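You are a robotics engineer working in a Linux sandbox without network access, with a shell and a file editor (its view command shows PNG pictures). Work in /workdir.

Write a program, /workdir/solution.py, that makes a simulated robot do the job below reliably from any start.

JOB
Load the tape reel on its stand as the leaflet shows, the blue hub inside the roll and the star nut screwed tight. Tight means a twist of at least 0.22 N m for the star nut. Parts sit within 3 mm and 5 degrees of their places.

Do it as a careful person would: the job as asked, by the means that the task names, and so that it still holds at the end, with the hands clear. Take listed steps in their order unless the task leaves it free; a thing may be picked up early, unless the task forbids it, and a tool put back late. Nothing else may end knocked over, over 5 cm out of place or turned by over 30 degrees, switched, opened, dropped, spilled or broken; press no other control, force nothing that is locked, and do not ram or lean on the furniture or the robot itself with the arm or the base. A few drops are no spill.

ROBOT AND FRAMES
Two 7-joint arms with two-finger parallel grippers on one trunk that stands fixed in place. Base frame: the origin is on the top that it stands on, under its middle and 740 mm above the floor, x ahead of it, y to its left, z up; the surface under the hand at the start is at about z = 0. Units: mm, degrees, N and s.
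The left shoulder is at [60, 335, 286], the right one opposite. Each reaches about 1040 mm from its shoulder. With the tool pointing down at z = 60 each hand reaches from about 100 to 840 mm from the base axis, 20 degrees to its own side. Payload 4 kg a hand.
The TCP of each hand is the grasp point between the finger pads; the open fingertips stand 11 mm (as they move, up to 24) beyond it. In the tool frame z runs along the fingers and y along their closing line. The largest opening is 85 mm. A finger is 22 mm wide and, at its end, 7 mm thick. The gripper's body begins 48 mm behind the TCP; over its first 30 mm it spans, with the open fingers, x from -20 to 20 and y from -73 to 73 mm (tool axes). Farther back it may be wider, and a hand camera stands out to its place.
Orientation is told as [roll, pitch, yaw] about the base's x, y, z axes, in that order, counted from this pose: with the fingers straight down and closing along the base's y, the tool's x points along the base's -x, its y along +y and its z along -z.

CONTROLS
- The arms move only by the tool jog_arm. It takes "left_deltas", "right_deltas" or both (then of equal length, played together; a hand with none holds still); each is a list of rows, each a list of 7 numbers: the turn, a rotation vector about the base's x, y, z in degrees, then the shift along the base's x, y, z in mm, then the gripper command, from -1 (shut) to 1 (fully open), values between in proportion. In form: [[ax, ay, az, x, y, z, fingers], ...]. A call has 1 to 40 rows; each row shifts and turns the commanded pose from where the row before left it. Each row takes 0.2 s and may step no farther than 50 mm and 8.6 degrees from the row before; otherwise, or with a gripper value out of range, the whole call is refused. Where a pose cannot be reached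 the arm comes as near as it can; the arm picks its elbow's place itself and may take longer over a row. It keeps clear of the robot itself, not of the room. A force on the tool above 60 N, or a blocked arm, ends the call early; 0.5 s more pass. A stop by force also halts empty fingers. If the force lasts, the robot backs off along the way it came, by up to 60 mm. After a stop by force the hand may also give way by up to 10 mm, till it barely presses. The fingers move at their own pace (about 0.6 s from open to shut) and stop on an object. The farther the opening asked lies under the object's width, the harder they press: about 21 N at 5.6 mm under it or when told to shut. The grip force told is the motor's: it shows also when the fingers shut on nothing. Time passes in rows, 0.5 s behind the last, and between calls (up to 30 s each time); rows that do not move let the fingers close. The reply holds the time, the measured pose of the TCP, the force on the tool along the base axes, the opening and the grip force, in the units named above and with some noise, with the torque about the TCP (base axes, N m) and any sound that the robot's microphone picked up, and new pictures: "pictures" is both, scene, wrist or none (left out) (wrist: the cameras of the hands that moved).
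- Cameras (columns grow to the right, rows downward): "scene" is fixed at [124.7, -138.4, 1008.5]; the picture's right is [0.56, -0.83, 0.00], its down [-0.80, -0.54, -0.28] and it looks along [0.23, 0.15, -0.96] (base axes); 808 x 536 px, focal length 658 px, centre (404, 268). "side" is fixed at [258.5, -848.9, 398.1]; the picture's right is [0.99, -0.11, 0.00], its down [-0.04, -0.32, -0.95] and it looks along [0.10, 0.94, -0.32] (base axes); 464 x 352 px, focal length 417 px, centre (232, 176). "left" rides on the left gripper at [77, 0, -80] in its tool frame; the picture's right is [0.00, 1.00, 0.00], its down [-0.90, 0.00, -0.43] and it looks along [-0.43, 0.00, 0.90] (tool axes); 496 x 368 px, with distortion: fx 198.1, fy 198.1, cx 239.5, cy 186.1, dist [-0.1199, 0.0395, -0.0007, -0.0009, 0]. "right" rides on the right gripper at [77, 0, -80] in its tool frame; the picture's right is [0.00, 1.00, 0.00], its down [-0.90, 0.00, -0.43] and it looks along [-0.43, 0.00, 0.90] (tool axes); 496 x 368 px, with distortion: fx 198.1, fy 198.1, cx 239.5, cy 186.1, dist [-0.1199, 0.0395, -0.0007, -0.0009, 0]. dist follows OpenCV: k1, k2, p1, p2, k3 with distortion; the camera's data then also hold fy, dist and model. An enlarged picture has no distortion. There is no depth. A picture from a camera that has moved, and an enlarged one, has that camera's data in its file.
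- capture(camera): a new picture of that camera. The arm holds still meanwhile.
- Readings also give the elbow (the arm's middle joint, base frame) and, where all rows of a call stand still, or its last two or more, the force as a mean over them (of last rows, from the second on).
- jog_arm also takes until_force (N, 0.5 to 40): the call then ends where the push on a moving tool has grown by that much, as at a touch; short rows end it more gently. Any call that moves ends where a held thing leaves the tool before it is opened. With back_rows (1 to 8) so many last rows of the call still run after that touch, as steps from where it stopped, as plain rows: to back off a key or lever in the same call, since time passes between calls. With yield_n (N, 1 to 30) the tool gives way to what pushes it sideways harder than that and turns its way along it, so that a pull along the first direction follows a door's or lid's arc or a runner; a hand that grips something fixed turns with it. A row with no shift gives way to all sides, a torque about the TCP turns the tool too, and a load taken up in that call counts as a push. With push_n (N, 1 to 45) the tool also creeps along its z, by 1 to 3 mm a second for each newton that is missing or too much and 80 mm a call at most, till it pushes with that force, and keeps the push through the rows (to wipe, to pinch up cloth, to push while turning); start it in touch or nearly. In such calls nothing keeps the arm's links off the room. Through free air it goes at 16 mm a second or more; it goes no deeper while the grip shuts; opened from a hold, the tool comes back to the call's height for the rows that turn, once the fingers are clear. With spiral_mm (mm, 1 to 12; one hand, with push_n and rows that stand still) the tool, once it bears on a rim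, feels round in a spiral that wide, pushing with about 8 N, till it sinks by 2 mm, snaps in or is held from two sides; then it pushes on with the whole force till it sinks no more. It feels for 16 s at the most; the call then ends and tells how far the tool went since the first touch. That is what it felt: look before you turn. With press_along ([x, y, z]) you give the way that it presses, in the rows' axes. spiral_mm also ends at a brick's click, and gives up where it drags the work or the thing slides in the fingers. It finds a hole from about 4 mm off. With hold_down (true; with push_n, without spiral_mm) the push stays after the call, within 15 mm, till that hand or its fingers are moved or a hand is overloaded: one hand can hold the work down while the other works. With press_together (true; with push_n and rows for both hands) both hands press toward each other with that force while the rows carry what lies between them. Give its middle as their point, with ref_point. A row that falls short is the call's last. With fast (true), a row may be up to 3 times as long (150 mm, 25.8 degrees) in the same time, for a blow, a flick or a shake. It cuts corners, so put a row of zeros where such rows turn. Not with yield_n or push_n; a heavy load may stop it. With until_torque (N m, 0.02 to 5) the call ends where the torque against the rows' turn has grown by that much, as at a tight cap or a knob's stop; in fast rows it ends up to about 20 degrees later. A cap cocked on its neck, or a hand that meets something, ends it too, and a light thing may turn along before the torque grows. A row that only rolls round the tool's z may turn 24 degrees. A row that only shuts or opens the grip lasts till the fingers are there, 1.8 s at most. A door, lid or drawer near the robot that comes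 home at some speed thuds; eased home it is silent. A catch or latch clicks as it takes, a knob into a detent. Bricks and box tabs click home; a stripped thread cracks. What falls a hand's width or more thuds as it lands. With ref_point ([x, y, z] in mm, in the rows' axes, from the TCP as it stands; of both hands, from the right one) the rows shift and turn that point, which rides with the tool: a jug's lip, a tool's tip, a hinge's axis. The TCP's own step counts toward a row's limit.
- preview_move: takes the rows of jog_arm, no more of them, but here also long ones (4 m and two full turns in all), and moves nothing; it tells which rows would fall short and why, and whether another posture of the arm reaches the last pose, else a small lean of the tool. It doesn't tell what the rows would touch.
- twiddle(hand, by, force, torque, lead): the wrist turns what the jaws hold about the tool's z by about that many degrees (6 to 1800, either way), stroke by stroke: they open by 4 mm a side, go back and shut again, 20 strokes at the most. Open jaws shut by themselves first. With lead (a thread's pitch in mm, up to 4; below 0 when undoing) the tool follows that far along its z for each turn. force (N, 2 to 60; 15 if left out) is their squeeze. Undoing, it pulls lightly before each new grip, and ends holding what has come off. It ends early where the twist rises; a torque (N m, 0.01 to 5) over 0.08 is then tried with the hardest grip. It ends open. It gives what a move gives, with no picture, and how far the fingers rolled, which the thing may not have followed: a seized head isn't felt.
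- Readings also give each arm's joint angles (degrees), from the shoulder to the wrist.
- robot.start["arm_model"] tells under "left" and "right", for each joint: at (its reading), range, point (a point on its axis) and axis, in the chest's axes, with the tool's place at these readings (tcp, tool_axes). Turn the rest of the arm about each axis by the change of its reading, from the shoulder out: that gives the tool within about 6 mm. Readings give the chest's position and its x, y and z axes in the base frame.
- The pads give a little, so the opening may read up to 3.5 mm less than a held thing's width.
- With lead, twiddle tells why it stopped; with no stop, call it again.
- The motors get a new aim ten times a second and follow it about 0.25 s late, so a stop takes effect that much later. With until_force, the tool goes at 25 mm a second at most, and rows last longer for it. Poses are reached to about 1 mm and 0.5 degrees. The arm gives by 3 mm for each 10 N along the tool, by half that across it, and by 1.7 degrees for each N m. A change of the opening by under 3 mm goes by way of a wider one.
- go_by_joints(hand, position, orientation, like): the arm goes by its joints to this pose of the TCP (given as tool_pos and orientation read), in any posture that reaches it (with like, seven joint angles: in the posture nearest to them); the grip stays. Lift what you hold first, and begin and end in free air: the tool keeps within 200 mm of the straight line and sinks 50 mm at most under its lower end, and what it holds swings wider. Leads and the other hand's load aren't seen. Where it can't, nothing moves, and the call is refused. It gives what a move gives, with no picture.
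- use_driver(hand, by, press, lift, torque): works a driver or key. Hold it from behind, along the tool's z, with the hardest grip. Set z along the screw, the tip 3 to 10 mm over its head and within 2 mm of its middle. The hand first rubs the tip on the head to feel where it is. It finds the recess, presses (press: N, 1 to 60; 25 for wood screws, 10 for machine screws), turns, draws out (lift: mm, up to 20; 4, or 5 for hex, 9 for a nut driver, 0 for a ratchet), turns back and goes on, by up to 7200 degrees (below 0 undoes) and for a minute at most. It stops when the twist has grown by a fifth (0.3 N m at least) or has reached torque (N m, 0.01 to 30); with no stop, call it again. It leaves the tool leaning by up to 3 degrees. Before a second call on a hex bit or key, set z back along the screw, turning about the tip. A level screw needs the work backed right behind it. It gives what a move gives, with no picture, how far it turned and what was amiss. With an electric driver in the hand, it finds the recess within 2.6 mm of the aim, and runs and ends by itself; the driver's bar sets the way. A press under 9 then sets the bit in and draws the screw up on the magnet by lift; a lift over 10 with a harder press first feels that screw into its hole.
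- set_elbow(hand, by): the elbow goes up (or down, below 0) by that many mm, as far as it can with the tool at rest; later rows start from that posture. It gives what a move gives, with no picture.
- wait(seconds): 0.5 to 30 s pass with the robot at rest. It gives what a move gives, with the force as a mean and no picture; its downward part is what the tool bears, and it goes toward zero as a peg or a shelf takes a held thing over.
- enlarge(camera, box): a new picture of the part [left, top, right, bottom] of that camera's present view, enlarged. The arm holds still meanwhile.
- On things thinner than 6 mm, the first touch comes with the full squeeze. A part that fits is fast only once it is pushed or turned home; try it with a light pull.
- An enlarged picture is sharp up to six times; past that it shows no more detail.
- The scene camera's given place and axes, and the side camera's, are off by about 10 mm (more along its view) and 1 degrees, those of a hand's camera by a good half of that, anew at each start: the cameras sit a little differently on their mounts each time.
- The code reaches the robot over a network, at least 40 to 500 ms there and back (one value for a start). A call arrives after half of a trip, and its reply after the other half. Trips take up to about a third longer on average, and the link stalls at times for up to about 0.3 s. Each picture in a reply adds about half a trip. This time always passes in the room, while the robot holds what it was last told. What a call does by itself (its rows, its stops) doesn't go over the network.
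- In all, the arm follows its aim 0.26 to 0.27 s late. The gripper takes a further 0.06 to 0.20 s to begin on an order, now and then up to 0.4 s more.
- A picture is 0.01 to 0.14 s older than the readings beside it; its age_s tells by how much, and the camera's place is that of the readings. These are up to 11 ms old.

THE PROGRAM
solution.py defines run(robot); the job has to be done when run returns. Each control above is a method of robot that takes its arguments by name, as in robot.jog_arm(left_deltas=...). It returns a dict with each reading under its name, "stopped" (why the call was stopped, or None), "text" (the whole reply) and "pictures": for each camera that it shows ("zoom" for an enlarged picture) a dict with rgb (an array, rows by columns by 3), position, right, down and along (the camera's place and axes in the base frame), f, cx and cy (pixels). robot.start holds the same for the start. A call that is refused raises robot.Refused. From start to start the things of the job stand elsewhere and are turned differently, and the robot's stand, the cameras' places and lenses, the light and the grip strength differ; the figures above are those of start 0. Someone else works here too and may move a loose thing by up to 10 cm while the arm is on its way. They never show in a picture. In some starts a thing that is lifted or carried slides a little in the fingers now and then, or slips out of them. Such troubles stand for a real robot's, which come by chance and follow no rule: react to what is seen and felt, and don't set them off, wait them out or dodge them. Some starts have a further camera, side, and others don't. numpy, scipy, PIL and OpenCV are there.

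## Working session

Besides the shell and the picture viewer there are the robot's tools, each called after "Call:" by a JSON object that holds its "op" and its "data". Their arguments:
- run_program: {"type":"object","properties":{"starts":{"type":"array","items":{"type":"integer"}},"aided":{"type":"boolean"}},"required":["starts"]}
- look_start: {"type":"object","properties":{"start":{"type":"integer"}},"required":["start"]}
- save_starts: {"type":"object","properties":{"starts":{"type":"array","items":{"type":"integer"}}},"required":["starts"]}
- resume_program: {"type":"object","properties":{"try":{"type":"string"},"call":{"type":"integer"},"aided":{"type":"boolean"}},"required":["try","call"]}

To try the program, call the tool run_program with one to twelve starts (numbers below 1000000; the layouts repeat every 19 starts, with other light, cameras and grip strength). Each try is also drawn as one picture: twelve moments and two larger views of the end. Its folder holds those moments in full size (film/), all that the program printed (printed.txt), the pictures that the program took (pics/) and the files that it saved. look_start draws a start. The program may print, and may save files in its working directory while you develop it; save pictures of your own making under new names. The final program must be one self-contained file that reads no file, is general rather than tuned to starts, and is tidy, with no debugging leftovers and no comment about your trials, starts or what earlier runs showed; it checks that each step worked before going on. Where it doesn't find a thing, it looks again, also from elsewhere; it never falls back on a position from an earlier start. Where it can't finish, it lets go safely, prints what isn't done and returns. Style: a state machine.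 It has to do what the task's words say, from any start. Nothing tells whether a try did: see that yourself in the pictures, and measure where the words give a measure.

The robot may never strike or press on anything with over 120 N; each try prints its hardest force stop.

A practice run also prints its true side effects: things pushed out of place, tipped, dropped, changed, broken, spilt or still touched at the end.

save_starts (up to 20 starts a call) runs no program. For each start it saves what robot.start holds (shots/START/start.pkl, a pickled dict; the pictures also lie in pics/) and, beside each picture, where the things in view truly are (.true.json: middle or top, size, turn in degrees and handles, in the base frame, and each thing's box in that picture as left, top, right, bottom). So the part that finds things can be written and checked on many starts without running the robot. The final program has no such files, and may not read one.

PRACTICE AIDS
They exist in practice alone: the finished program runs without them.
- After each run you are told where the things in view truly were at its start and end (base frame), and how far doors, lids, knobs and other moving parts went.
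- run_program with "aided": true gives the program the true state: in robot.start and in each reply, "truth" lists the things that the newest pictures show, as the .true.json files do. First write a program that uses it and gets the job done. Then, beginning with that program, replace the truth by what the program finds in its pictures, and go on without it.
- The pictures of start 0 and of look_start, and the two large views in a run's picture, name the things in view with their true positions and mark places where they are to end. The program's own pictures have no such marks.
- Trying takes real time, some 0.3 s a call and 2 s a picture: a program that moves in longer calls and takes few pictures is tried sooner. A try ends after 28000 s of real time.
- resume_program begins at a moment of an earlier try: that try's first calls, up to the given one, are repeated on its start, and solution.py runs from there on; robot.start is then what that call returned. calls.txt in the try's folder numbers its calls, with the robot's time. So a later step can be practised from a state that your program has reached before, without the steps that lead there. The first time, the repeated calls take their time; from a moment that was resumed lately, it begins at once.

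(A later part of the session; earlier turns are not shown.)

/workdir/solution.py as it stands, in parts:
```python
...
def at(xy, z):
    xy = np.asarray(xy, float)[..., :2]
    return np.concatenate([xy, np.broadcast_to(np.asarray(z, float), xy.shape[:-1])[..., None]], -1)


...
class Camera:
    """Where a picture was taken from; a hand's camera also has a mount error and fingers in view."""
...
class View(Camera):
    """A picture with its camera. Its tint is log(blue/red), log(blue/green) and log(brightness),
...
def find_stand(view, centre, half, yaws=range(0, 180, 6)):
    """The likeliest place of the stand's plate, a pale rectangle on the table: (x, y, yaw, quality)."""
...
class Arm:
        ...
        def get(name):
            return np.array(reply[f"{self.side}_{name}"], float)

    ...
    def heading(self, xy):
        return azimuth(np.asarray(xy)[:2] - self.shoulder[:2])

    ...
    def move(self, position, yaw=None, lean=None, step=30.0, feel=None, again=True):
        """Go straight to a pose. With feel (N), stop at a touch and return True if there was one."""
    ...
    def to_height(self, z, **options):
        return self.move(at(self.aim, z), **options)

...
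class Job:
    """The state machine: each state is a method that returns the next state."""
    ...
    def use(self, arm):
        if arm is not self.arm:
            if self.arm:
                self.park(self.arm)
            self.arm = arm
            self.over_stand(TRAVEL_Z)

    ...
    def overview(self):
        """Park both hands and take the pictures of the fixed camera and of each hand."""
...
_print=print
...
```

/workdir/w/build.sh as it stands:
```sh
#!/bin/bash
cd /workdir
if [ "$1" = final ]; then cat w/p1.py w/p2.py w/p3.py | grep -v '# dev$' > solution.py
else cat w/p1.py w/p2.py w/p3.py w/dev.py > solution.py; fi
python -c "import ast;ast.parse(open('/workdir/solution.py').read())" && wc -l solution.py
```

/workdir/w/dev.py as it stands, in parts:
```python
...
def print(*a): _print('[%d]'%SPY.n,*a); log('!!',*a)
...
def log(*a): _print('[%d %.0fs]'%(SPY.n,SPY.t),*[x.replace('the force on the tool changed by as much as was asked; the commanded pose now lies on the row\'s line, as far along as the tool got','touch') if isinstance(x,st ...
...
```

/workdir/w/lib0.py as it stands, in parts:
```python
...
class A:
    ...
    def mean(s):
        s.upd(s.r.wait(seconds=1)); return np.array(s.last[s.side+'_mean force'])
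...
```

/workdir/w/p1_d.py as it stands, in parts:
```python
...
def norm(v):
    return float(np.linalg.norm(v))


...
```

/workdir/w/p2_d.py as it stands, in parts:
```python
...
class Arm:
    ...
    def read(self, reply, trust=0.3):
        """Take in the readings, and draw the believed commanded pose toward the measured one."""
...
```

Call:
{"op": "run_program", "data": {"starts": [64,65,66,67,68,69,70,71,72,73,74,75]}}

```text
start 64: the program ran to its end; ended at 671 s after 301 calls; force stops 0; side effects: none; picture: runs/030_start64/film.png
truly, at the start (base frame, mm): cork brake ring middle [465.0, 214.0, 5.0], turned -2.0 degrees; grey flange middle [420.0, 380.0, 8.0], turned 26.0 degrees; fresh tape roll middle [447.0, -7.0, 10.0], turned 81.0 degrees; blue core hub middle [230.0, 192.0, 17.0], turned -118.0 degrees; white flange middle [307.0, -226.0, 8.0], turned 16.0 degrees; thrust collar middle [196.0, -33.0, 6.0], turned -146.0 degrees; star nut middle [211.0, 76.0, 11.0], turned -17.0 degrees; leaflet middle [654.0, 117.0, 133.0], turned -89.0 degrees
truly, at the end (base frame, mm): cork brake ring middle [332.0, 90.0, 35.0], turned -1.0 degrees; grey flange middle [332.0, 90.0, 48.0], turned 25.0 degrees; fresh tape roll middle [332.0, 90.0, 53.0], turned 81.0 degrees; blue core hub middle [332.0, 90.0, 60.0], turned -116.0 degrees; white flange middle [332.0, 91.0, 71.0], turned 16.0 degrees; thrust collar middle [332.0, 90.0, 85.0], turned -147.0 degrees; star nut middle [332.0, 90.0, 101.0], turned -85.0 degrees
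[301] The reel is loaded and the star nut is tight.

start 65: the program ran to its end; ended at 925 s after 366 calls; force stops 0; side effects: none; picture: runs/030_start65/film.png
truly, at the start (base frame, mm): cork brake ring middle [440.0, 92.0, 5.0], turned 147.0 degrees; grey flange middle [446.0, 424.0, 8.0], turned 107.0 degrees; fresh tape roll middle [217.0, 242.0, 10.0], turned 35.0 degrees; blue core hub middle [156.0, 92.0, 17.0], turned -10.0 degrees; white flange middle [477.0, -276.0, 8.0], turned 40.0 degrees; thrust collar middle [153.0, 0.0, 6.0], turned 147.0 degrees; star nut middle [371.0, 211.0, 11.0], turned -102.0 degrees; leaflet middle [660.0, 61.0, 133.0], turned -93.0 degrees
truly, at the end (base frame, mm): cork brake ring middle [332.0, 90.0, 35.0], turned 147.0 degrees; grey flange middle [332.0, 90.0, 48.0], turned 110.0 degrees; fresh tape roll middle [332.0, 90.0, 53.0], turned 37.0 degrees; blue core hub middle [332.0, 90.0, 60.0], turned -10.0 degrees; white flange middle [333.0, 90.0, 71.0], turned 44.0 degrees; thrust collar middle [332.0, 90.0, 85.0], turned 147.0 degrees; star nut middle [332.0, 90.0, 101.0], turned 173.0 degrees
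[95] grasp: the tape roll is no longer where it was
[256] carry: the left arm was stopped: stopped in row 7 (left hand): the held thing left the tool; the commanded pose is now the measured one
[366] The reel is loaded and the star nut is tight.

start 66: the program ran to its end; ended at 739 s after 338 calls; force stops 0; side effects: none; picture: runs/030_start66/film.png
truly, at the start (base frame, mm): cork brake ring middle [185.0, 222.0, 5.0], turned 135.0 degrees; grey flange middle [271.0, 467.0, 8.0], turned -60.0 degrees; fresh tape roll middle [384.0, 297.0, 10.0], turned 94.0 degrees; blue core hub middle [400.0, 160.0, 17.0], turned -138.0 degrees; white flange middle [324.0, -286.0, 8.0], turned 34.0 degrees; thrust collar middle [377.0, -62.0, 6.0], turned -134.0 degrees; star nut middle [285.0, -12.0, 11.0], turned 147.0 degrees; leaflet middle [580.0, 67.0, 133.0], turned -89.0 degrees
truly, at the end (base frame, mm): cork brake ring middle [282.0, 140.0, 35.0], turned 134.0 degrees; grey flange middle [282.0, 140.0, 48.0], turned -60.0 degrees; fresh tape roll middle [282.0, 140.0, 53.0], turned 94.0 degrees; blue core hub middle [282.0, 140.0, 60.0], turned -136.0 degrees; white flange middle [282.0, 141.0, 71.0], turned 20.0 degrees; thrust collar middle [282.0, 140.0, 85.0], turned -134.0 degrees; star nut middle [282.0, 140.0, 101.0], turned 164.0 degrees
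[190] carry: the right arm was stopped: stopped in row 8 (right hand): the held thing left the tool; the commanded pose is now the measured one
[338] The reel is loaded and the star nut is tight.

start 67: the program ran to its end; ended at 771 s after 298 calls; force stops 0; side effects: none; picture: runs/030_start67/film.png
truly, at the start (base frame, mm): cork brake ring middle [511.0, -98.0, 5.0], turned 98.0 degrees; grey flange middle [713.0, 148.0, 8.0], turned -120.0 degrees; fresh tape roll middle [695.0, -48.0, 10.0], turned 180.0 degrees; blue core hub middle [551.0, 127.0, 17.0], turned 129.0 degrees; white flange middle [241.0, -60.0, 8.0], turned 21.0 degrees; thrust collar middle [398.0, 127.0, 6.0], turned 141.0 degrees; star nut middle [392.0, -25.0, 11.0], turned -24.0 degrees; leaflet middle [500.0, -320.0, 133.0], turned -177.0 degrees
truly, at the end (base frame, mm): cork brake ring middle [540.0, 18.0, 35.0], turned 97.0 degrees; grey flange middle [540.0, 18.0, 48.0], turned -121.0 degrees; fresh tape roll middle [540.0, 18.0, 53.0], turned 179.0 degrees; blue core hub middle [540.0, 18.0, 60.0], turned 129.0 degrees; white flange middle [540.0, 18.0, 71.0], turned 20.0 degrees; thrust collar middle [540.0, 18.0, 85.0], turned 140.0 degrees; star nut middle [540.0, 18.0, 101.0], turned 7.0 degrees; leaflet middle [500.0, -320.0, 133.0], turned -177.0 degrees
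[298] The reel is loaded and the star nut is tight.

start 68: the program ran to its end; ended at 686 s after 310 calls; force stops 0; side effects: none; picture: runs/030_start68/film.png
truly, at the start (base frame, mm): cork brake ring middle [173.0, 243.0, 5.0], turned 30.0 degrees; grey flange middle [316.0, 420.0, 8.0], turned -103.0 degrees; fresh tape roll middle [422.0, 250.0, 10.0], turned -90.0 degrees; blue core hub middle [221.0, -26.0, 17.0], turned -173.0 degrees; white flange middle [447.0, -217.0, 8.0], turned -132.0 degrees; thrust collar middle [234.0, 125.0, 6.0], turned -36.0 degrees; star nut middle [471.0, 106.0, 11.0], turned -116.0 degrees; leaflet middle [668.0, 119.0, 133.0], turned -86.0 degrees
truly, at the end (base frame, mm): cork brake ring middle [332.0, 90.0, 35.0], turned 30.0 degrees; grey flange middle [332.0, 90.0, 48.0], turned -103.0 degrees; fresh tape roll middle [332.0, 90.0, 53.0], turned -90.0 degrees; blue core hub middle [332.0, 90.0, 60.0], turned -173.0 degrees; white flange middle [332.0, 90.0, 71.0], turned -132.0 degrees; thrust collar middle [332.0, 90.0, 85.0], turned -31.0 degrees; star nut middle [332.0, 90.0, 101.0], turned -122.0 degrees
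[310] The reel is loaded and the star nut is tight.

start 69: the program ran to its end; ended at 741 s after 340 calls; force stops 0; side effects: none; picture: runs/030_start69/film.png
truly, at the start (base frame, mm): cork brake ring middle [440.0, -192.0, 5.0], turned -87.0 degrees; grey flange middle [211.0, -185.0, 8.0], turned -159.0 degrees; fresh tape roll middle [244.0, 66.0, 10.0], turned 13.0 degrees; blue core hub middle [702.0, -13.0, 17.0], turned 71.0 degrees; white flange middle [866.0, -69.0, 8.0], turned -130.0 degrees; thrust collar middle [599.0, -104.0, 6.0], turned -109.0 degrees; star nut middle [378.0, 95.0, 11.0], turned -157.0 degrees; leaflet middle [529.0, 281.0, 133.0], turned -3.0 degrees
truly, at the end (base frame, mm): cork brake ring middle [460.0, -18.0, 35.0], turned -86.0 degrees; grey flange middle [460.0, -18.0, 48.0], turned -159.0 degrees; fresh tape roll middle [460.0, -18.0, 53.0], turned 13.0 degrees; blue core hub middle [460.0, -18.0, 60.0], turned 71.0 degrees; white flange middle [461.0, -19.0, 71.0], turned -130.0 degrees; thrust collar middle [460.0, -18.0, 85.0], turned -110.0 degrees; star nut middle [460.0, -18.0, 101.0], turned -125.0 degrees; leaflet middle [529.0, 281.0, 133.0], turned -3.0 degrees
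[80] grasp: the grey flange is no longer where it was
[340] The reel is loaded and the star nut is tight.

start 70: the program ran to its end; ended at 756 s after 340 calls; force stops 0; side effects: none; picture: runs/030_start70/film.png
truly, at the start (base frame, mm): cork brake ring middle [237.0, 26.0, 5.0], turned 84.0 degrees; grey flange middle [188.0, 293.0, 8.0], turned -89.0 degrees; fresh tape roll middle [408.0, 276.0, 10.0], turned 179.0 degrees; blue core hub middle [344.0, -51.0, 17.0], turned 88.0 degrees; white flange middle [300.0, -218.0, 8.0], turned -131.0 degrees; thrust collar middle [474.0, 90.0, 6.0], turned -161.0 degrees; star nut middle [191.0, 113.0, 11.0], turned -164.0 degrees; leaflet middle [643.0, 199.0, 133.0], turned -82.0 degrees
truly, at the end (base frame, mm): cork brake ring middle [332.0, 90.0, 35.0], turned 84.0 degrees; grey flange middle [332.0, 90.0, 48.0], turned -90.0 degrees; fresh tape roll middle [332.0, 91.0, 53.0], turned 178.0 degrees; blue core hub middle [332.0, 90.0, 60.0], turned 88.0 degrees; white flange middle [332.0, 91.0, 71.0], turned -131.0 degrees; thrust collar middle [332.0, 90.0, 85.0], turned -161.0 degrees; star nut middle [332.0, 90.0, 101.0], turned -123.0 degrees
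[340] The reel is loaded and the star nut is tight.

start 71: the program ran to its end; ended at 672 s after 297 calls; force stops 0; side effects: none; picture: runs/030_start71/film.png
truly, at the start (base frame, mm): cork brake ring middle [186.0, 198.0, 5.0], turned 155.0 degrees; grey flange middle [253.0, 439.0, 8.0], turned 0.0 degrees; fresh tape roll middle [451.0, 232.0, 10.0], turned 8.0 degrees; blue core hub middle [399.0, 95.0, 17.0], turned -131.0 degrees; white flange middle [370.0, -172.0, 8.0], turned 26.0 degrees; thrust collar middle [408.0, 425.0, 6.0], turned -138.0 degrees; star nut middle [143.0, 30.0, 11.0], turned 102.0 degrees; leaflet middle [648.0, 248.0, 133.0], turned -95.0 degrees
truly, at the end (base frame, mm): cork brake ring middle [332.0, 190.0, 35.0], turned 152.0 degrees; grey flange middle [332.0, 190.0, 48.0], turned 0.0 degrees; fresh tape roll middle [332.0, 190.0, 53.0], turned 8.0 degrees; blue core hub middle [332.0, 190.0, 60.0], turned -131.0 degrees; white flange middle [332.0, 191.0, 71.0], turned 26.0 degrees; thrust collar middle [332.0, 190.0, 85.0], turned -138.0 degrees; star nut middle [332.0, 190.0, 101.0], turned -172.0 degrees
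[297] The reel is loaded and the star nut is tight.

start 72: the program ran to its end; ended at 717 s after 312 calls; force stops 0; side effects: none; picture: runs/030_start72/film.png
truly, at the start (base frame, mm): cork brake ring middle [451.0, -151.0, 5.0], turned -176.0 degrees; grey flange middle [190.0, -134.0, 8.0], turned 158.0 degrees; fresh tape roll middle [212.0, 83.0, 10.0], turned 128.0 degrees; blue core hub middle [614.0, -2.0, 17.0], turned -86.0 degrees; white flange middle [790.0, -65.0, 8.0], turned -72.0 degrees; thrust collar middle [408.0, 129.0, 6.0], turned 166.0 degrees; star nut middle [693.0, 141.0, 11.0], turned -142.0 degrees; leaflet middle [576.0, 305.0, 133.0], turned 6.0 degrees
truly, at the end (base frame, mm): cork brake ring middle [460.0, -18.0, 35.0], turned -177.0 degrees; grey flange middle [460.0, -18.0, 48.0], turned 158.0 degrees; fresh tape roll middle [460.0, -18.0, 53.0], turned 128.0 degrees; blue core hub middle [460.0, -18.0, 60.0], turned -86.0 degrees; white flange middle [460.0, -18.0, 71.0], turned -72.0 degrees; thrust collar middle [460.0, -18.0, 85.0], turned 165.0 degrees; star nut middle [460.0, -18.0, 101.0], turned -124.0 degrees; leaflet middle [576.0, 305.0, 133.0], turned 6.0 degrees
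[312] The reel is loaded and the star nut is tight.

start 73: the program ran to its end; ended at 685 s after 315 calls; force stops 0; side effects: none; picture: runs/030_start73/film.png
truly, at the start (base frame, mm): cork brake ring middle [442.0, 119.0, 5.0], turned -22.0 degrees; grey flange middle [310.0, -177.0, 8.0], turned -15.0 degrees; fresh tape roll middle [316.0, 25.0, 10.0], turned -12.0 degrees; blue core hub middle [604.0, -35.0, 17.0], turned 61.0 degrees; white flange middle [763.0, 183.0, 8.0], turned -100.0 degrees; thrust collar middle [508.0, -101.0, 6.0], turned 176.0 degrees; star nut middle [705.0, -184.0, 11.0], turned -25.0 degrees; leaflet middle [423.0, 300.0, 133.0], turned 8.0 degrees
truly, at the end (base frame, mm): cork brake ring middle [460.0, -18.0, 35.0], turned -21.0 degrees; grey flange middle [460.0, -18.0, 48.0], turned -15.0 degrees; fresh tape roll middle [460.0, -18.0, 53.0], turned -14.0 degrees; blue core hub middle [460.0, -18.0, 60.0], turned 61.0 degrees; white flange middle [461.0, -18.0, 71.0], turned -96.0 degrees; thrust collar middle [460.0, -18.0, 85.0], turned 173.0 degrees; star nut middle [460.0, -18.0, 101.0], turned 14.0 degrees; leaflet middle [423.0, 300.0, 133.0], turned 8.0 degrees
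[109] grasp: the tape roll is no longer where it was
[315] The reel is loaded and the star nut is tight.

start 74: the program ran to its end; ended at 974 s after 405 calls; force stops 0; side effects: none; picture: runs/030_start74/film.png
truly, at the start (base frame, mm): cork brake ring middle [318.0, -87.0, 5.0], turned 130.0 degrees; grey flange middle [139.0, -11.0, 8.0], turned -96.0 degrees; fresh tape roll middle [386.0, 86.0, 10.0], turned 167.0 degrees; blue core hub middle [503.0, -165.0, 17.0], turned 77.0 degrees; white flange middle [825.0, -5.0, 8.0], turned -17.0 degrees; thrust collar middle [604.0, -129.0, 6.0], turned 21.0 degrees; star nut middle [695.0, 50.0, 11.0], turned 23.0 degrees; leaflet middle [515.0, 308.0, 133.0], turned -2.0 degrees
truly, at the end (base frame, mm): cork brake ring middle [460.0, -18.0, 35.0], turned 130.0 degrees; grey flange middle [460.0, -18.0, 48.0], turned -95.0 degrees; fresh tape roll middle [460.0, -18.0, 53.0], turned 167.0 degrees; blue core hub middle [460.0, -18.0, 60.0], turned 76.0 degrees; white flange middle [460.0, -19.0, 71.0], turned -21.0 degrees; thrust collar middle [460.0, -18.0, 85.0], turned 21.0 degrees; star nut middle [460.0, -18.0, 101.0], turned 57.0 degrees; leaflet middle [515.0, 308.0, 133.0], turned -2.0 degrees
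[162] verify: the tape roll is off the middle
[327] set_down: the star nut is no longer between the fingers
[405] The reel is loaded and the star nut is tight.

start 75: the program ran to its end; ended at 785 s after 367 calls; force stops 0; side effects: none; picture: runs/030_start75/film.png
truly, at the start (base frame, mm): cork brake ring middle [567.0, 118.0, 5.0], turned 15.0 degrees; grey flange middle [887.0, 31.0, 8.0], turned 118.0 degrees; fresh tape roll middle [600.0, -91.0, 10.0], turned 178.0 degrees; blue core hub middle [696.0, 27.0, 17.0], turned 171.0 degrees; white flange middle [245.0, 64.0, 8.0], turned -38.0 degrees; thrust collar middle [320.0, -105.0, 6.0], turned 115.0 degrees; star nut middle [475.0, 197.0, 11.0], turned -25.0 degrees; leaflet middle [453.0, -281.0, 133.0], turned -179.0 degrees
truly, at the end (base frame, mm): cork brake ring middle [540.0, 18.0, 35.0], turned 10.0 degrees; grey flange middle [540.0, 18.0, 48.0], turned 115.0 degrees; fresh tape roll middle [540.0, 18.0, 53.0], turned 178.0 degrees; blue core hub middle [540.0, 18.0, 60.0], turned 171.0 degrees; white flange middle [539.0, 18.0, 71.0], turned -38.0 degrees; thrust collar middle [540.0, 18.0, 85.0], turned 115.0 degrees; star nut middle [540.0, 18.0, 101.0], turned 5.0 degrees; leaflet middle [453.0, -281.0, 133.0], turned -179.0 degrees
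[47] carry: the left arm was stopped: stopped in row 7 (left hand): the held thing left the tool; the commanded pose is now the measured one
[96] set_down: the left arm was stopped: stopped in row 8 (left hand): the held thing left the tool; the commanded pose is now the measured one
[117] set_down: the left arm was stopped: stopped in row 9 (left hand): the held thing left the tool; the commanded pose is now the measured one
[367] The reel is loaded and the star nut is tight.
```

```bash
cd /workdir; grep -v "twiddle\|^left\|^right\|^chest" runs/030_start74/log.txt | awk '/== FIND tape/{f=1} /== FIND blue/{f=0} f' | cut -c1-200;  grep -v "twiddle\|^left\|^right\|^chest" runs/030_start74/log.txt | awk '/== FIND star/{f=1} /== SCREW/{f=0} f' | cut -c1-200; grep -h calibrated runs/030_start74/log.txt
```

```text
[135 300s] == FIND tape roll
[135 300s] plan [0.9, 'right', 266.9, 0.0]
[138 304s] found [386.87  86.83   0.     0.     0.     0.  ] 1.0 [] [1.0]
[138 304s] == GRASP tape roll
[138 304s] plan [0.9, 'right', 267.1, 0.0]
[142 312s] again [386.43  86.17   0.     0.     0.     0.  ] 0.99 []
[147 319s] again [385.24  85.91   0.     0.     0.     0.  ] 0.72 []
[147 319s] grip [  -0.02   -0.6   -24.08    0.      0.   -267.1 ] 52.7
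[147 319s] == CARRY tape roll
[149 322s] via [383.94  86.81] [383.94  86.81   5.4 ]
[151 327s] == THREAD tape roll
[152 327s] hold sunk [ 0.   -0.8   6.23  0.    0.    0.  ] 0.33 [] [460.84 -17.49 108.1 ]
[152 327s]    turned [ 2.53  0.49 -0.11  0.1  -0.05  0.  ] 0.72
[155 334s] at entry [-0.1   0.36  4.39]
[156 338s] stop stopped in row 13 (right hand): touch [461.24 -15.94  67.08] [-0.1  0.   0.7] [ 0.02 -0.04 -0.01] 52.7
[156 338s] == SEAT tape roll
[156 338s] bears at True [-0.1  -0.54 42.89] [-0.1  0.   0.7] [ 0.02 -0.04 -0.01]
[160 345s] == VERIFY tape roll
[162 346s] verify [-0.11  2.61  0.    0.    0.    0.  ] 1.0 []
[162 346s] !! verify: the tape roll is off the middle
[162 346s] == GRASP tape roll
[162 346s] plan [119.7, 'right', 183.4, 0.0]
[166 355s] again [460.79 -15.53  43.     0.     0.     0.  ] 0.96 []
[173 364s] again [460.28 -14.97  43.     0.     0.     0.  ] 0.74 []
[173 364s] grip [   0.09   -1.08  -25.18    0.      0.   -183.39] 53.4
[173 364s] == CARRY tape roll
[176 371s] == THREAD tape roll
[177 371s] hold sunk [0.   0.53 3.93 0.   0.   0.  ] 0.37 [] [461.09 -18.37 109.  ]
[177 371s]    turned [ 1.68  1.06  0.07  0.06 -0.84  0.  ] 0.75
[179 378s] at entry [-0.21  0.54  4.9 ]
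[180 381s] stop stopped in row 13 (right hand): touch [460.54 -17.94  67.98] [-0.2  0.   0.2] [ 0.03  0.   -0.03] 53.4
[180 381s] == SEAT tape roll
[180 381s] bears at True [-0.71  1.04 42.8 ] [-0.2  0.   0.2] [ 0.03  0.   -0.03]
[184 388s] == VERIFY tape roll
[186 389s] verify [0.07 0.53 0.   0.   0.   0.  ] 1.0 []
[307 629s] == FIND star nut
[307 629s] plan [6.0, 'left', 180.0, 4.0]
[314 646s] found [696.44  50.26   0.     0.     0.    22.61] 1.0 [] [1.0, 0.61]
[314 646s] == GRASP star nut
[314 646s] plan [1.5, 'left', 142.6, 2.0]
[318 658s] again [696.64  49.96   0.     0.     0.    23.09] 1.0 []
[325 668s] again [696.62  50.16   0.     0.     0.    23.02] 1.0 []
[325 668s] grip [   0.53    0.12  -30.23    0.     -2.   -119.59] 44.0
[325 668s] == SET_DOWN star nut
[325 668s] spot [670.  60.]
[327 672s] !! set_down: the star nut is no longer between the fingers
[327 672s] == RECOVER star nut
[327 672s] LOST at [672.87  57.42  15.61] 0.1
[332 680s] now []
[332 680s] == FIND star nut
[332 680s] plan [0.6, 'left', 180.0, 0.0]
[335 684s] found [677.59  55.13   0.     0.     0.    21.81] 1.0 [] [1.0, 0.57]
[335 684s] == GRASP star nut
[335 684s] plan [0.3, 'left', 141.8, 0.0]
[339 696s] again [677.47  54.84   0.     0.     0.    21.79] 1.0 []
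[345 705s] again [677.03  54.92   0.     0.     0.    21.49] 0.99 []
[345 705s] grip [   0.19   -0.07  -29.53    0.      0.   -120.31] 43.6
[345 705s] == CARRY star nut
[345 705s] via [560.  30.] [677.03  54.92   0.  ]
[349 716s] == THREAD star nut
[350 716s] hold sunk [ 0.    0.05 -0.18  0.    0.    0.  ] 0.97 [] [460.03 -17.83 111.5 ]
[350 716s]    turned [ 0.85 -0.2  -0.64 -0.72 -1.57 -0.38] 0.98
[352 720s] at entry [-0.57  0.14  3.9 ]
[353 723s] stop stopped in row 7 (left hand): touch [461.41 -17.99 129.13] [ 2.7 -4.9 -4.7] [ 0.6   0.2  -0.06] 43.6
[353 723s] engage [ 0.01 -0.28 99.6 ] [ 2.7 -4.9 -4.7] [ 0.6   0.2  -0.06]
[354 727s] turned None [-0.   -0.25 98.9 ] [ 0.1 -0.7  4.6] [0.04 0.08 0.02] -120.30000000000001 []
[355 730s] pulled [-0.01 -0.3  98.9 ] [ 0.4 -3.3 -4.5] [-0.03  0.02  0.01] []
[359 736s] == VERIFY star nut
[360 738s] elbow [311.5 243.4 612.9]
[361 739s]    -> [278.8 215.4 624.9]
[363 740s] on spindle [-0.18 -0.15  7.62  0.    0.   19.55] 1.0 []
[19 52s] calibrated right [ 2.36  9.21 -3.47  0.89 -1.03  2.03] [461.09 -17.9   -2.37] 0.08 [ 1.34 -0.54 -0.32] [0.68 1.42 0.15]
[35 92s] calibrated left [-2.19 -1.11  0.84 -0.41  0.17 -0.28] [461.2  -17.87   0.24] 0.08 [ 1.11 -0.09  0.73] [0.05 0.23 0.14]
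```

```bash
cd /workdir; grep -v "twiddle\|^left\|^right\|^chest" runs/030_start75/log.txt | awk '/== FIND cork/{f=1} /== FIND tape/{f=0} f' | cut -c1-200; grep -v "twiddle\|^left\|^right\|^chest" runs/030_start65/log.txt | awk '/== FIND star/{f=1} /== SCREW/{f=0} f' | cut -c1-200
```

```text
[34 83s] == FIND cork ring
[34 83s] plan [2.7, 'left', 246.8, 0.0]
[37 100s] found [567.79 117.74   0.     0.     0.     0.  ] 1.0 [] [1.0]
[37 100s] == GRASP cork ring
[37 100s] plan [2.3, 'left', 247.0, 0.0]
[41 108s] again [568.15 117.46   0.     0.     0.     0.  ] 1.0 []
[46 114s] again [568.32 117.76   0.     0.     0.     0.  ] 1.0 []
[46 114s] grip [  -0.55   -0.1   -24.7     0.      0.   -247.03] 47.1
[46 114s] == CARRY cork ring
[46 114s] via [568.32 117.76] [568.32 117.76   0.  ]
[47 117s] stop stopped in row 7 (left hand): the held thing left the tool; the commanded pose is now the measured one [568.65 117.93 135.  ] [-0.5  1.  -0.4] [-0.01  0.02 -0.02] 0.0
[47 117s] !! carry: the left arm was stopped: stopped in row 7 (left hand): the held thing left the tool; the commanded pose is now the measured one
[47 117s] == RECOVER cork ring
[47 117s] LOST at [568.77 118.57 110.3 ] 0.0
[52 122s] now []
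[52 122s] == FIND cork ring
[52 122s] plan [2.2, 'left', 242.1, 0.0]
[55 123s] found [566.78 117.21   0.     0.     0.     0.  ] 1.0 [] [1.0]
[55 123s] == GRASP cork ring
[55 123s] plan [2.4, 'left', 246.9, 0.0]
[59 131s] again [567.   117.49   0.     0.     0.     0.  ] 1.0 []
[64 137s] again [566.93 117.21   0.     0.     0.     0.  ] 1.0 []
[64 137s] grip [   0.16   -0.03  -23.9     0.      0.   -246.94] 46.9
[64 137s] == CARRY cork ring
[64 137s] via [566.93 117.21] [566.93 117.21   0.  ]
[66 142s] == THREAD cork ring
[67 142s] hold sunk [ 0.    0.07 -0.15  0.    0.    0.  ] 0.98 [] [539.24  17.41 109.7 ]
[67 142s]    turned [ 0.49  0.1  -0.73  0.   -0.12  0.  ] 1.0
[73 148s] at entry [0.06 0.63 3.7 ]
[74 151s] == SEAT cork ring
[76 158s] stop stopped in row 10 (left hand): touch [541.05  17.33  53.9 ] [ 0.1  0.5 -0.3] [ 0.01  0.05 -0.02] 46.3
[76 158s] bears at 30.000000000000004 [ 0.22  0.15 30.  ] [ 0.1  0.5 -0.3] [ 0.01  0.05 -0.02]
[80 164s] == VERIFY cork ring
[82 165s] verify [0.25 0.19 0.   0.   0.   0.  ] 0.99 []
[82 165s] == FIND grey flange
[82 165s] plan [25.2, 'left', 159.4, 42.0]
[85 169s] found [889.32  32.96   0.     0.     0.     0.  ] 0.8 [] [0.8]
[85 169s] == GRASP grey flange
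[85 169s] plan [24.0, 'left', 160.1, 40.0]
[89 177s] again [888.64  31.64   0.     0.     0.     0.  ] 0.86 []
[94 184s] again [888.8   32.56   0.     0.     0.     0.  ] 0.96 []
[94 184s] grip [  13.75   -0.8   -28.68    0.    -40.   -160.11] 29.1
[94 184s] == SET_DOWN grey flange
[94 184s] spot [700. 150.]
[96 188s] stop stopped in row 8 (left hand): the held thing left the tool; the commanded pose is now the measured one [750.55 116.63  61.5 ] [-0.7  1.1 -0.6] [-0.05 -0.03 -0.04] 0.0
[96 188s] !! set_down: the left arm was stopped: stopped in row 8 (left hand): the held thing left the tool; the commanded pose is now the measured one
[96 188s] == RECOVER grey flange
[96 188s] LOST at [758.26 114.7   30.69] 0.0
[101 193s] now []
[101 193s] == FIND grey flange
[101 193s] plan [4.8, 'left', 162.6, 8.0]
[103 196s] plan [19.2, 'left', 160.2, 32.0]
[106 201s] found [864.46  49.34   0.     0.     0.     0.  ] 0.91 [] [0.91]
[106 201s] == GRASP grey flange
[106 201s] plan [19.2, 'left', 160.6, 32.0]
[110 209s] again [864.25  48.59   0.     0.     0.     0.  ] 0.94 []
[115 214s] again [864.57  48.93   0.     0.     0.     0.  ] 0.94 []
[115 214s] grip [  13.35   -0.53  -29.75    0.    -32.   -160.58] 29.0
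[115 214s] == SET_DOWN grey flange
[115 214s] spot [700. 160.]
[117 218s] stop stopped in row 9 (left hand): the held thing left the tool; the commanded pose is now the measured one [714.65 147.83  62.5 ] [-0.1  0.8 -1.1] [-0.04  0.02 -0.01] 0.1
[117 218s] !! set_down: the left arm was stopped: stopped in row 9 (left hand): the held thing left the tool; the commanded pose is now the measured one
[117 218s] == RECOVER grey flange
[117 218s] LOST at [719.2  146.85  30.22] 0.1
[122 224s] now []
[122 224s] == FIND grey flange
[122 224s] plan [0.6, 'left', 189.2, 0.0]
[124 227s] plan [12.6, 'left', 186.6, 20.0]
[127 231s] found [804.48  89.99   0.     0.     0.     0.  ] 0.99 [] [0.99]
[127 231s] == GRASP grey flange
[127 231s] plan [12.6, 'left', 186.9, 20.0]
[131 239s] again [804.23  89.43   0.     0.     0.     0.  ] 0.99 []
[136 245s] again [804.64  89.47   0.     0.     0.     0.  ] 0.99 []
[136 245s] grip [   8.47   -0.15  -30.33    0.    -20.   -186.92] 29.2
[136 245s] == SET_DOWN grey flange
[136 245s] spot [700. 160.]
[140 254s] stop stopped in row 10 (left hand): touch [697.85 158.93  31.3 ] [0.7 0.2 0.1] [-0.05 -0.05 -0.02] 29.2
[140 254s] set down at -0.10020424481364998
[144 260s] == FIND grey flange
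[144 260s] plan [0.8, 'left', 134.8, 0.0]
[147 262s] found [700.   159.06   0.     0.     0.     0.  ] 1.0 [] [1.0]
[147 262s] == GRASP grey flange
[147 262s] plan [0.8, 'left', 134.8, 0.0]
[151 270s] again [700.02 158.96   0.     0.     0.     0.  ] 1.0 []
[156 276s] again [699.82 158.92   0.     0.     0.     0.  ] 0.95 []
[156 276s] grip [  -0.     -0.29  -29.4     0.      0.   -134.8 ] 29.7
[156 276s] == CARRY grey flange
[156 276s] via [660. 140.] [699.82 158.92  -0.  ]
[160 283s] == THREAD grey flange
[161 283s] hold sunk [ 0.    0.21 -0.25  0.    0.    0.  ] 0.9 [] [540.72  17.07 109.1 ]
[161 283s]    turned [-0.04  0.22 -0.22 -0.13 -0.37  0.  ] 0.91
[162 285s] at entry [0.44 0.18 3.9 ]
[163 289s] == SEAT grey flange
[165 294s] stop stopped in row 8 (left hand): touch [540.55  16.83  69.4 ] [-0.4  0.6  0.6] [-0.01 -0.06  0.  ] 29.7
[165 294s] bears at 40.000372889657356 [ 0.   -0.05 40.  ] [-0.4  0.6  0.6] [-0.01 -0.06  0.  ]
[169 299s] == VERIFY grey flange
[171 300s] verify [-0.06 -0.17  0.    0.    0.    0.  ] 1.0 []
[239 504s] == FIND star nut
[239 504s] plan [5.0, 'left', 240.0, 0.0]
[246 520s] found [371.49 210.76   0.     0.     0.    18.25] 1.0 [] [1.0, 0.51]
[246 520s] == GRASP star nut
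[246 520s] plan [2.5, 'left', 258.3, 0.0]
[250 531s] again [371.48 210.07   0.     0.     0.    18.51] 0.99 []
[255 539s] again [371.38 209.99   0.     0.     0.    17.88] 1.0 []
[255 539s] grip [   0.65   -0.11  -30.47    0.      0.   -240.37] 42.8
[255 539s] == CARRY star nut
[255 539s] via [360. 200.] [371.38 209.99   0.  ]
[256 543s] stop stopped in row 7 (left hand): the held thing left the tool; the commanded pose is now the measured one [371.92 210.29 139.57] [ 0.3 -0.5  0.9] [0.01 0.   0.04] 0.0
[256 543s] !! carry: the left arm was stopped: stopped in row 7 (left hand): the held thing left the tool; the commanded pose is now the measured one
[256 543s] == RECOVER star nut
[256 543s] LOST at [371.62 209.64 109.1 ] 0.0
[261 550s] now []
[261 550s] == FIND star nut
[261 550s] plan [2.0, 'left', 240.0, 0.0]
[263 553s] plan [4.1, 'left', 180.0, -6.0]
[266 558s] found [285.01 246.4    0.     0.     0.     3.49] 0.97 [] [0.62, 0.97]
[266 558s] == GRASP star nut
[266 558s] plan [3.6, 'left', 159.0, -6.0]
[270 568s] again [284.91 246.1    0.     0.     0.     3.19] 0.99 []
[275 577s] again [284.89 246.24   0.     0.     0.    62.83] 0.96 []
[275 577s] grip [ -3.53   0.43 -40.22   0.     6.   -96.12] 22.7
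[275 577s] == TURN_OVER star nut
[275 577s] tipping at [400. 330.] 109.49446212351903
[280 590s] stop stopped in row 9 (left hand): touch [401.02 329.79  40.17] [-0.2 -0.8  0.5] [-0.01 -0.01  0.01] 22.7
[286 601s] grip [ -21.4    -0.24  -34.35    0.     48.   -109.49] 22.7
[289 614s] stop stopped in row 29 (left hand): touch [404.22 320.19  23.97] [-0.9  0.8 -0.8] [-0.03 -0.05  0.04] 22.5
[290 614s] tipped [404.22 320.19  23.97] 62.9 22.5 []
[293 623s] == FIND star nut
[293 623s] plan [1.5, 'left', 120.0, 0.0]
[296 625s] found [419.84 306.97   0.     0.     0.    -5.65] 0.93 [] [0.93, 0.71]
[296 625s] == GRASP star nut
[296 625s] plan [1.5, 'left', 234.4, 0.0]
[300 640s] again [419.77 307.6    0.     0.     0.    -6.28] 0.99 []
[305 649s] again [420.19 307.24   0.     0.     0.    -5.81] 1.0 []
[305 649s] grip [   0.35    0.21  -29.57    0.      0.   -240.16] 42.8
[305 649s] == CARRY star nut
[305 649s] via [360. 200.] [420.19 307.24   0.  ]
[309 660s] == THREAD star nut
[310 660s] hold sunk [0.   0.14 0.57 0.   0.   0.  ] 0.98 [] [332.22  88.55 108.8 ]
[310 660s]    turned [ 1.47  0.11 -0.55  0.29 -1.93 -0.17] 0.96
[311 664s] at entry [-0.07 -0.33  3.2 ]
[312 666s] stop stopped in row 8 (left hand): touch [333.02  89.49 129.27] [ 2.4 -1.2 -1.5] [0.05 0.04 0.  ] 42.8
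[312 666s] engage [ 0.38 -0.15 99.7 ] [ 2.4 -1.2 -1.5] [0.05 0.04 0.  ]
[313 670s] turned None [-0.2  -0.27 99.1 ] [ 0.4 -2.8  3.5] [ 0.05 -0.01  0.04] -120.1 []
[314 673s] stop stopped in row 10 (left hand): touch [332.22  88.59 128.67] [-0.4 -4.5 -0.4] [-0.03 -0.03 -0.02] 42.8
[314 673s] pulled [-0.24 -0.26 99.1 ] [-0.4 -4.5 -0.4] [-0.03 -0.03 -0.02] []
[318 680s] == VERIFY star nut
[319 681s] elbow [258.4 361.1 656.2]
[320 684s]    -> [168.6 289.  691.1]
[322 685s] on spindle [-0.41 -0.17  7.74  0.    0.   17.89] 0.93 []
```

```bash
cd /workdir; head -22 runs/030_start74/calls.txt; head -12 runs/030_start74/log.txt | cut -c1-220; for f in runs/030_start74/pics/01[0-9]_zoom.json runs/030_start74/pics/02[0-3]_zoom.json; do echo $f; cat $f | cut -c1-260; echo; done; grep -h calibrated runs/02[369]_*/log.txt runs/030_*/log.txt | python -c "
import sys,re,numpy as np
R=[]
for l in sys.stdin:
    g=re.findall(r'\[([^\[\]]*)\]',l)[1:]
    m,st,b,s=[np.array(x.split(),float) for x in g]
    R.append((np.linalg.norm(s),(st[2]+45)%90-45,m[5]))
R=np.array(R); print(len(R)); print(np.sort(R[:,0])[-12:].round(2)); print(R[np.argsort(-abs(R[:,1]))[:10]].round(2))"
```

```text
1 3.0 s jog_arm
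2 11.4 s go_by_joints
3 13.5 s jog_arm
4 21.8 s go_by_joints
5 22.1 s capture
6 22.8 s capture
7 23.3 s capture
8 29.5 s jog_arm
9 33.9 s jog_arm
10 34.3 s enlarge
11 36.9 s jog_arm
12 37.2 s enlarge
13 39.6 s jog_arm
14 39.9 s enlarge
15 44.3 s jog_arm
16 44.6 s enlarge
17 49.0 s jog_arm
18 49.4 s enlarge
19 52.5 s jog_arm
20 57.3 s jog_arm
21 59.4 s set_elbow
22 61.5 s jog_arm
[0 0s] == SURVEY cork ring
[19 52s] calibrated right [ 2.36  9.21 -3.47  0.89 -1.03  2.03] [461.09 -17.9   -2.37] 0.08 [ 1.34 -0.54 -0.32] [0.68 1.42 0.15]
[20 57s] elbow [ 276.6 -273.1  640.4]
[21 59s]    -> [ 237.8 -238.7  651.8]
[35 92s] calibrated left [-2.19 -1.11  0.84 -0.41  0.17 -0.28] [461.2  -17.87   0.24] 0.08 [ 1.11 -0.09  0.73] [0.05 0.23 0.14]
[35 92s] places {'grey f': [134, -8], 'white ': [833, -8], 'tape r': [389, 87], 'blue h': [506, -167], 'cork r': [317, -87], 'star n': [703, 48], 'thrust': [607, -131]}
[35 92s] places {'grey f': [134, -8], 'white ': [833, -8], 'tape r': [389, 87], 'blue h': [506, -167], 'cork r': [317, -87], 'star n': [703, 48], 'thrust': [607, -131]}
[35 92s] places {'grey f': [134, -8], 'white ': [833, -8], 'tape r': [389, 87], 'blue h': [506, -167], 'cork r': [317, -87], 'star n': [703, 48], 'thrust': [607, -131]}
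[35 92s] == FIND cork ring
[35 92s] plan [3.0, 'right', 223.6, 0.0]
[42 124s] found [319.37 -87.01   0.     0.     0.     0.  ] 1.0 [] [1.0]
[42 124s] == GRASP cork ring
runs/030_start74/pics/013_zoom.json
{"position": [466.2, -101.5, 328.0], "right": [-1.0, 0.0019, 0.0029], "down": [0.003, 0.9013, 0.4331], "along": [-0.0017, 0.4331, -0.9013], "f": 434.7, "cx": 249.7, "cy": 283.4, "age_s": 0.036}

runs/030_start74/pics/016_zoom.json
{"position": [458.9, -100.7, 226.3], "right": [-1.0, 0.0019, 0.0028], "down": [0.0029, 0.9012, 0.4334], "along": [-0.0018, 0.4334, -0.9012], "f": 460.6, "cx": 251.2, "cy": 234.5, "age_s": 0.051}

runs/030_start74/pics/018_zoom.json
{"position": [458.8, -98.8, 155.9], "right": [-1.0, 0.0019, 0.0031], "down": [0.003, 0.9013, 0.4332], "along": [-0.0019, 0.4332, -0.9013], "f": 317.9, "cx": 251.8, "cy": 170.6, "age_s": 0.042}

runs/030_start74/pics/021_zoom.json
{"position": [538.2, -22.3, 155.7], "right": [-0.0001, -1.0, -0.0018], "down": [-0.903, -0.0007, 0.4298], "along": [-0.4298, 0.0017, -0.9029], "f": 319.0, "cx": 249.0, "cy": 165.9, "age_s": 0.03}

runs/030_start74/pics/023_zoom.json
{"position": [459.1, 56.2, 154.9], "right": [1.0, 0.0013, 0.0009], "down": [0.0008, -0.9019, 0.4319], "along": [0.0014, -0.4319, -0.9019], "f": 317.7, "cx": 246.2, "cy": 167.0, "age_s": 0.041}

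92
[0.35 0.36 0.37 0.38 0.38 0.39 0.41 0.42 0.44 0.47 1.57 1.58]
[[ 0.25  3.19 -2.4 ]
 [ 1.58 -2.37  2.03]
 [ 0.28 -2.16  1.35]
 [ 0.29 -1.68  0.72]
 [ 0.2   1.49 -1.3 ]
 [ 0.19  1.48 -0.83]
 [ 0.26 -1.37  1.09]
 [ 0.22  1.32 -1.01]
 [ 0.24  1.32 -1.28]
 [ 0.25  1.3  -1.52]]
```

```bash
cd /workdir; python - <<'E'
import glob,re,collections,numpy as np
np.set_printoptions(precision=2,suppress=True,linewidth=200)
D=collections.defaultdict(list)
for d in sorted(glob.glob('runs/02[369]_start*')+glob.glob('runs/030_*')):
    L=open(d+'/log.txt').read().split('\n'); part=None; rec=None
    for l in L:
        m=re.search(r'== (\w+) (.*)',l)
        if m: part=m.group(2); st=m.group(1)
        arr=lambda l:np.array(re.findall(r'\[([^\[\]]*)\]',l)[1].split(),float)
        if '] grip [' in l: rec=dict(d=d[5:],grip=arr(l))
        if 'hold sunk' in l and st=='THREAD' and 'sunk' not in rec: rec['sunk']=arr(l); rec['s1']=float(re.search(r'\] ([\d.]+) \[',l[10:]).group(1))
        if '  turned [' in l and 'turned' not in rec: rec['turned']=arr(l); rec['s2']=float(l.split()[-1])
        if '] verify [' in l and rec and 'turned' in rec: rec['ver']=arr(l); D[part].append(rec); rec=None
for p,R in D.items():
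    T=np.array([r['turned'] for r in R]); G=np.array([r['grip'] for r in R]); V=np.array([r['ver'] for r in R]); s1=np.array([r['s1'] for r in R]); s2=np.array([r['s2'] for r in R])
    print(p,len(R),'turned mean',T.mean(0),'sd',T.std(0),'grip sd',G.std(0)[:3],'ver max',np.sort(np.linalg.norm(V[:,:2],axis=1))[-3:],'s1',np.sort(s1)[:4],'s2',np.sort(s2)[:4])
    for r in R:
        ch=r['turned'] if r['s2']>r['s1']+.15 else r['sunk']
        if np.linalg.norm(ch[:5])>1.7: print('    ',r['d'],r['grip'][:3],r['sunk'][:3],r['s1'],r['turned'],r['s2'],r['ver'][:2])
E
```

```text
cork ring 46 turned mean [ 0.8   0.05 -0.86 -0.03 -0.47  0.  ] sd [0.39 0.22 0.41 0.35 0.48 0.  ] grip sd [0.95 0.24 0.52] ver max [0.72 0.73 0.84] s1 [0.68 0.81 0.88 0.89] s2 [0.94 0.95 0.95 0.95]
     030_start74 [  0.67  -1.08 -23.69] [0.   0.95 2.34] 0.68 [ 2.25  0.95 -0.39 -0.06  0.47  0.  ] 0.99 [-0.38  0.29]
grey flange 46 turned mean [-0.07 -0.06  0.48  0.25 -0.91  0.  ] sd [0.45 0.26 1.27 0.48 1.57 0.  ] grip sd [1.66 0.24 0.66] ver max [0.63 0.88 0.93] s1 [0.57 0.62 0.66 0.67] s2 [0.7  0.73 0.75 0.8 ]
     023_start41 [  0.7   -0.33 -29.2 ] [ 0.   -0.25  2.25] 0.57 [ 1.18  0.13  2.59  0.82 -4.41  0.  ] 0.9 [ 0.01 -0.34]
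     026_start1 [ -0.07  -0.18 -29.4 ] [ 0.    0.22 -4.89] 0.86 [-0.22  0.13 -4.93  0.78 -0.29  0.  ] 0.82 [ 0.46 -0.27]
     029_start53 [ -1.67   0.16 -30.02] [ 0.   -0.11 -2.38] 0.62 [-0.52 -0.2  -2.77  0.3  -0.7   0.  ] 0.7 [0.27 0.3 ]
     030_start74 [  0.58  -0.68 -29.28] [0.   0.13 3.74] 0.67 [ 2.12  0.43  2.97  0.84 -4.8   0.  ] 0.92 [0.21 0.41]
tape roll 49 turned mean [ 0.41  0.05  0.01  0.06 -0.65  0.  ] sd [0.5  0.26 0.2  0.14 0.26 0.  ] grip sd [0.42 0.31 0.51] ver max [1.92 2.28 2.61] s1 [0.33 0.37 0.42 0.43] s2 [0.72 0.75 0.77 0.78]
     023_start41 [ -0.09   0.86 -25.11] [ 0.   -0.11  1.8 ] 0.42 [ 1.57 -0.79 -0.04  0.03 -1.07  0.  ] 0.8 [-0.22 -1.91]
     030_start74 [ -0.02  -0.6  -24.08] [ 0.   -0.8   6.23] 0.33 [ 2.53  0.49 -0.11  0.1  -0.05  0.  ] 0.72 [-0.11  2.61]
     030_start74 [  0.09  -1.08 -25.18] [0.   0.53 3.93] 0.37 [ 1.68  1.06  0.07  0.06 -0.84  0.  ] 0.75 [0.07 0.53]
blue hub 46 turned mean [-0.09  0.03  0.06  0.01  0.29  0.  ] sd [0.39 0.2  0.5  0.21 0.19 0.  ] grip sd [2.31 0.26 0.54] ver max [0.73 0.76 0.89] s1 [0.53 0.76 0.87 0.88] s2 [0.82 0.88 0.88 0.9 ]
     026_start1 [  0.52   0.14 -46.5 ] [ 0.   -0.09 -2.75] 0.96 [ 0.1  -0.11 -2.75 -0.03 -0.26  0.  ] 0.96 [ 0.05 -0.18]
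     030_start74 [ -0.35  -0.8  -45.68] [0.   0.52 4.73] 0.53 [ 1.65  0.67  0.38 -0.1   0.44  0.  ] 1.0 [ 0.45 -0.04]
white flange 46 turned mean [ 0.01 -0.01 -0.01  0.02 -0.42 -0.15] sd [0.33 0.24 0.49 0.21 0.19 1.6 ] grip sd [1.64 0.24 0.61] ver max [1.03 1.13 1.23] s1 [0.62 0.63 0.65 0.67] s2 [0.76 0.81 0.84 0.85]
     029_start58 [ -4.9    0.1  -29.37] [ 0.   -0.22 -4.24] 0.62 [-0.86 -0.34 -3.13 -0.27  0.23  1.88] 0.89 [-0.94  0.14]
     030_start74 [  0.1   -1.03 -28.28] [0.   1.21 2.14] 0.7 [ 1.42  0.97  0.21 -0.06 -0.57  0.25] 0.96 [ 0.19 -0.56]
thrust collar 46 turned mean [-0.78  0.04  1.03  0.09  0.75  0.  ] sd [0.51 0.22 0.97 0.44 0.57 0.  ] grip sd [0.62 0.23 0.47] ver max [0.6  0.73 0.8 ] s1 [0.86 0.89 0.91 0.92] s2 [0.94 0.94 0.95 0.95]
     023_start41 [ -0.89   0.3  -25.31] [ 0.  -0.3  1.8] 0.99 [-0.08 -0.31  1.92  0.15  0.93  0.  ] 0.99 [0.29 0.02]
     030_start74 [ -0.06  -0.79 -24.58] [0.   0.35 3.21] 0.86 [1.32 0.7  1.1  0.9  0.38 0.  ] 0.98 [0.07 0.29]
     030_start75 [  0.72   0.37 -23.43] [ 0.   -0.16 -6.43] 0.93 [-1.04 -0.16 -5.13 -0.7   1.    0.  ] 0.96 [ 0.35 -0.26]
star nut 46 turned mean [ 1.27 -0.02 -0.93 -0.11 -2.04 -0.06] sd [0.45 0.24 1.74 0.63 0.56 0.64] grip sd [0.4  0.22 0.43] ver max [0.73 0.87 0.87] s1 [0.81 0.86 0.87 0.89] s2 [0.83 0.84 0.89 0.91]
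     026_start1 [  0.6    0.05 -29.72] [ 0.    0.04 -5.58] 0.99 [ 1.15 -0.01 -6.45 -0.03 -1.93 -0.16] 0.99 [-0.18  0.61]
     030_start64 [ -0.09  -0.47 -30.  ] [ 0.    0.34 -7.5 ] 0.92 [ 1.35 -0.19 -8.14 -1.76 -3.13 -0.26] 0.97 [-0.15  0.38]
     030_start66 [  0.57   0.07 -30.77] [0.   0.16 5.16] 0.91 [ 1.1   0.02  4.74 -0.22 -2.42  0.29] 0.97 [-0.22  0.44]
     030_start75 [  0.12  -0.04 -30.7 ] [ 0.    0.14 -3.44] 0.98 [ 1.77  0.08 -5.01 -0.22 -1.82 -0.91] 0.99 [0.55 0.08]
```

```bash
cd /workdir; grep -h calibrated runs/023_start41/log.txt; w/build.sh; cat >> solution.py <<'E'

def _test(s):
    s.table.stand=find_stand(View(s.robot.start["pictures"]["scene"]),(450,50),330); s.overview()
    for arm in s.arms[::-1]:
        s.use(arm); stand=s.table.stand
        for z,sw in ((250,-90),(145,-90),(75,-90),(75,-45),(75,0),(75,45),(75,90),(75,0),(75,-90)):
            arm.move(at(stand,z),arm.heading(stand)+180+sw,0.0)
            p0=arm.position.copy()
            r=s.robot.capture(camera=arm.side); pic=r['pictures'][arm.side]; c=Camera(pic)
            p1=np.array(r.get(arm.side+'_tool_pos',[np.nan]*3))
            _print(arm.side,z,sw,'aim',arm.aim,'jog',p0,'cap',p1-p0,'cam-read base',c.tcp-p0,'hand',(c.tcp-p0)@arm.axes,'rot',Rotation.from_matrix(arm.axes.T@c.hand).as_rotvec(degrees=True))
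        arm.to_height(145)
Job.run=_test
E
```

```text
[19 50s] calibrated right [ -2.82   4.21 -10.96   0.32  -0.07  -0.11] [331.6   90.34  90.12] 0.12 [-0.42  0.38  0.22] [0.23 0.07 0.13]
[35 89s] calibrated left [-3.66  8.59  4.73  0.08 -0.26 -0.07] [331.64  90.61  89.59] 0.14 [ 0.02 -0.09 -0.39] [0.74 1.37 0.16]
1562 solution.py
```

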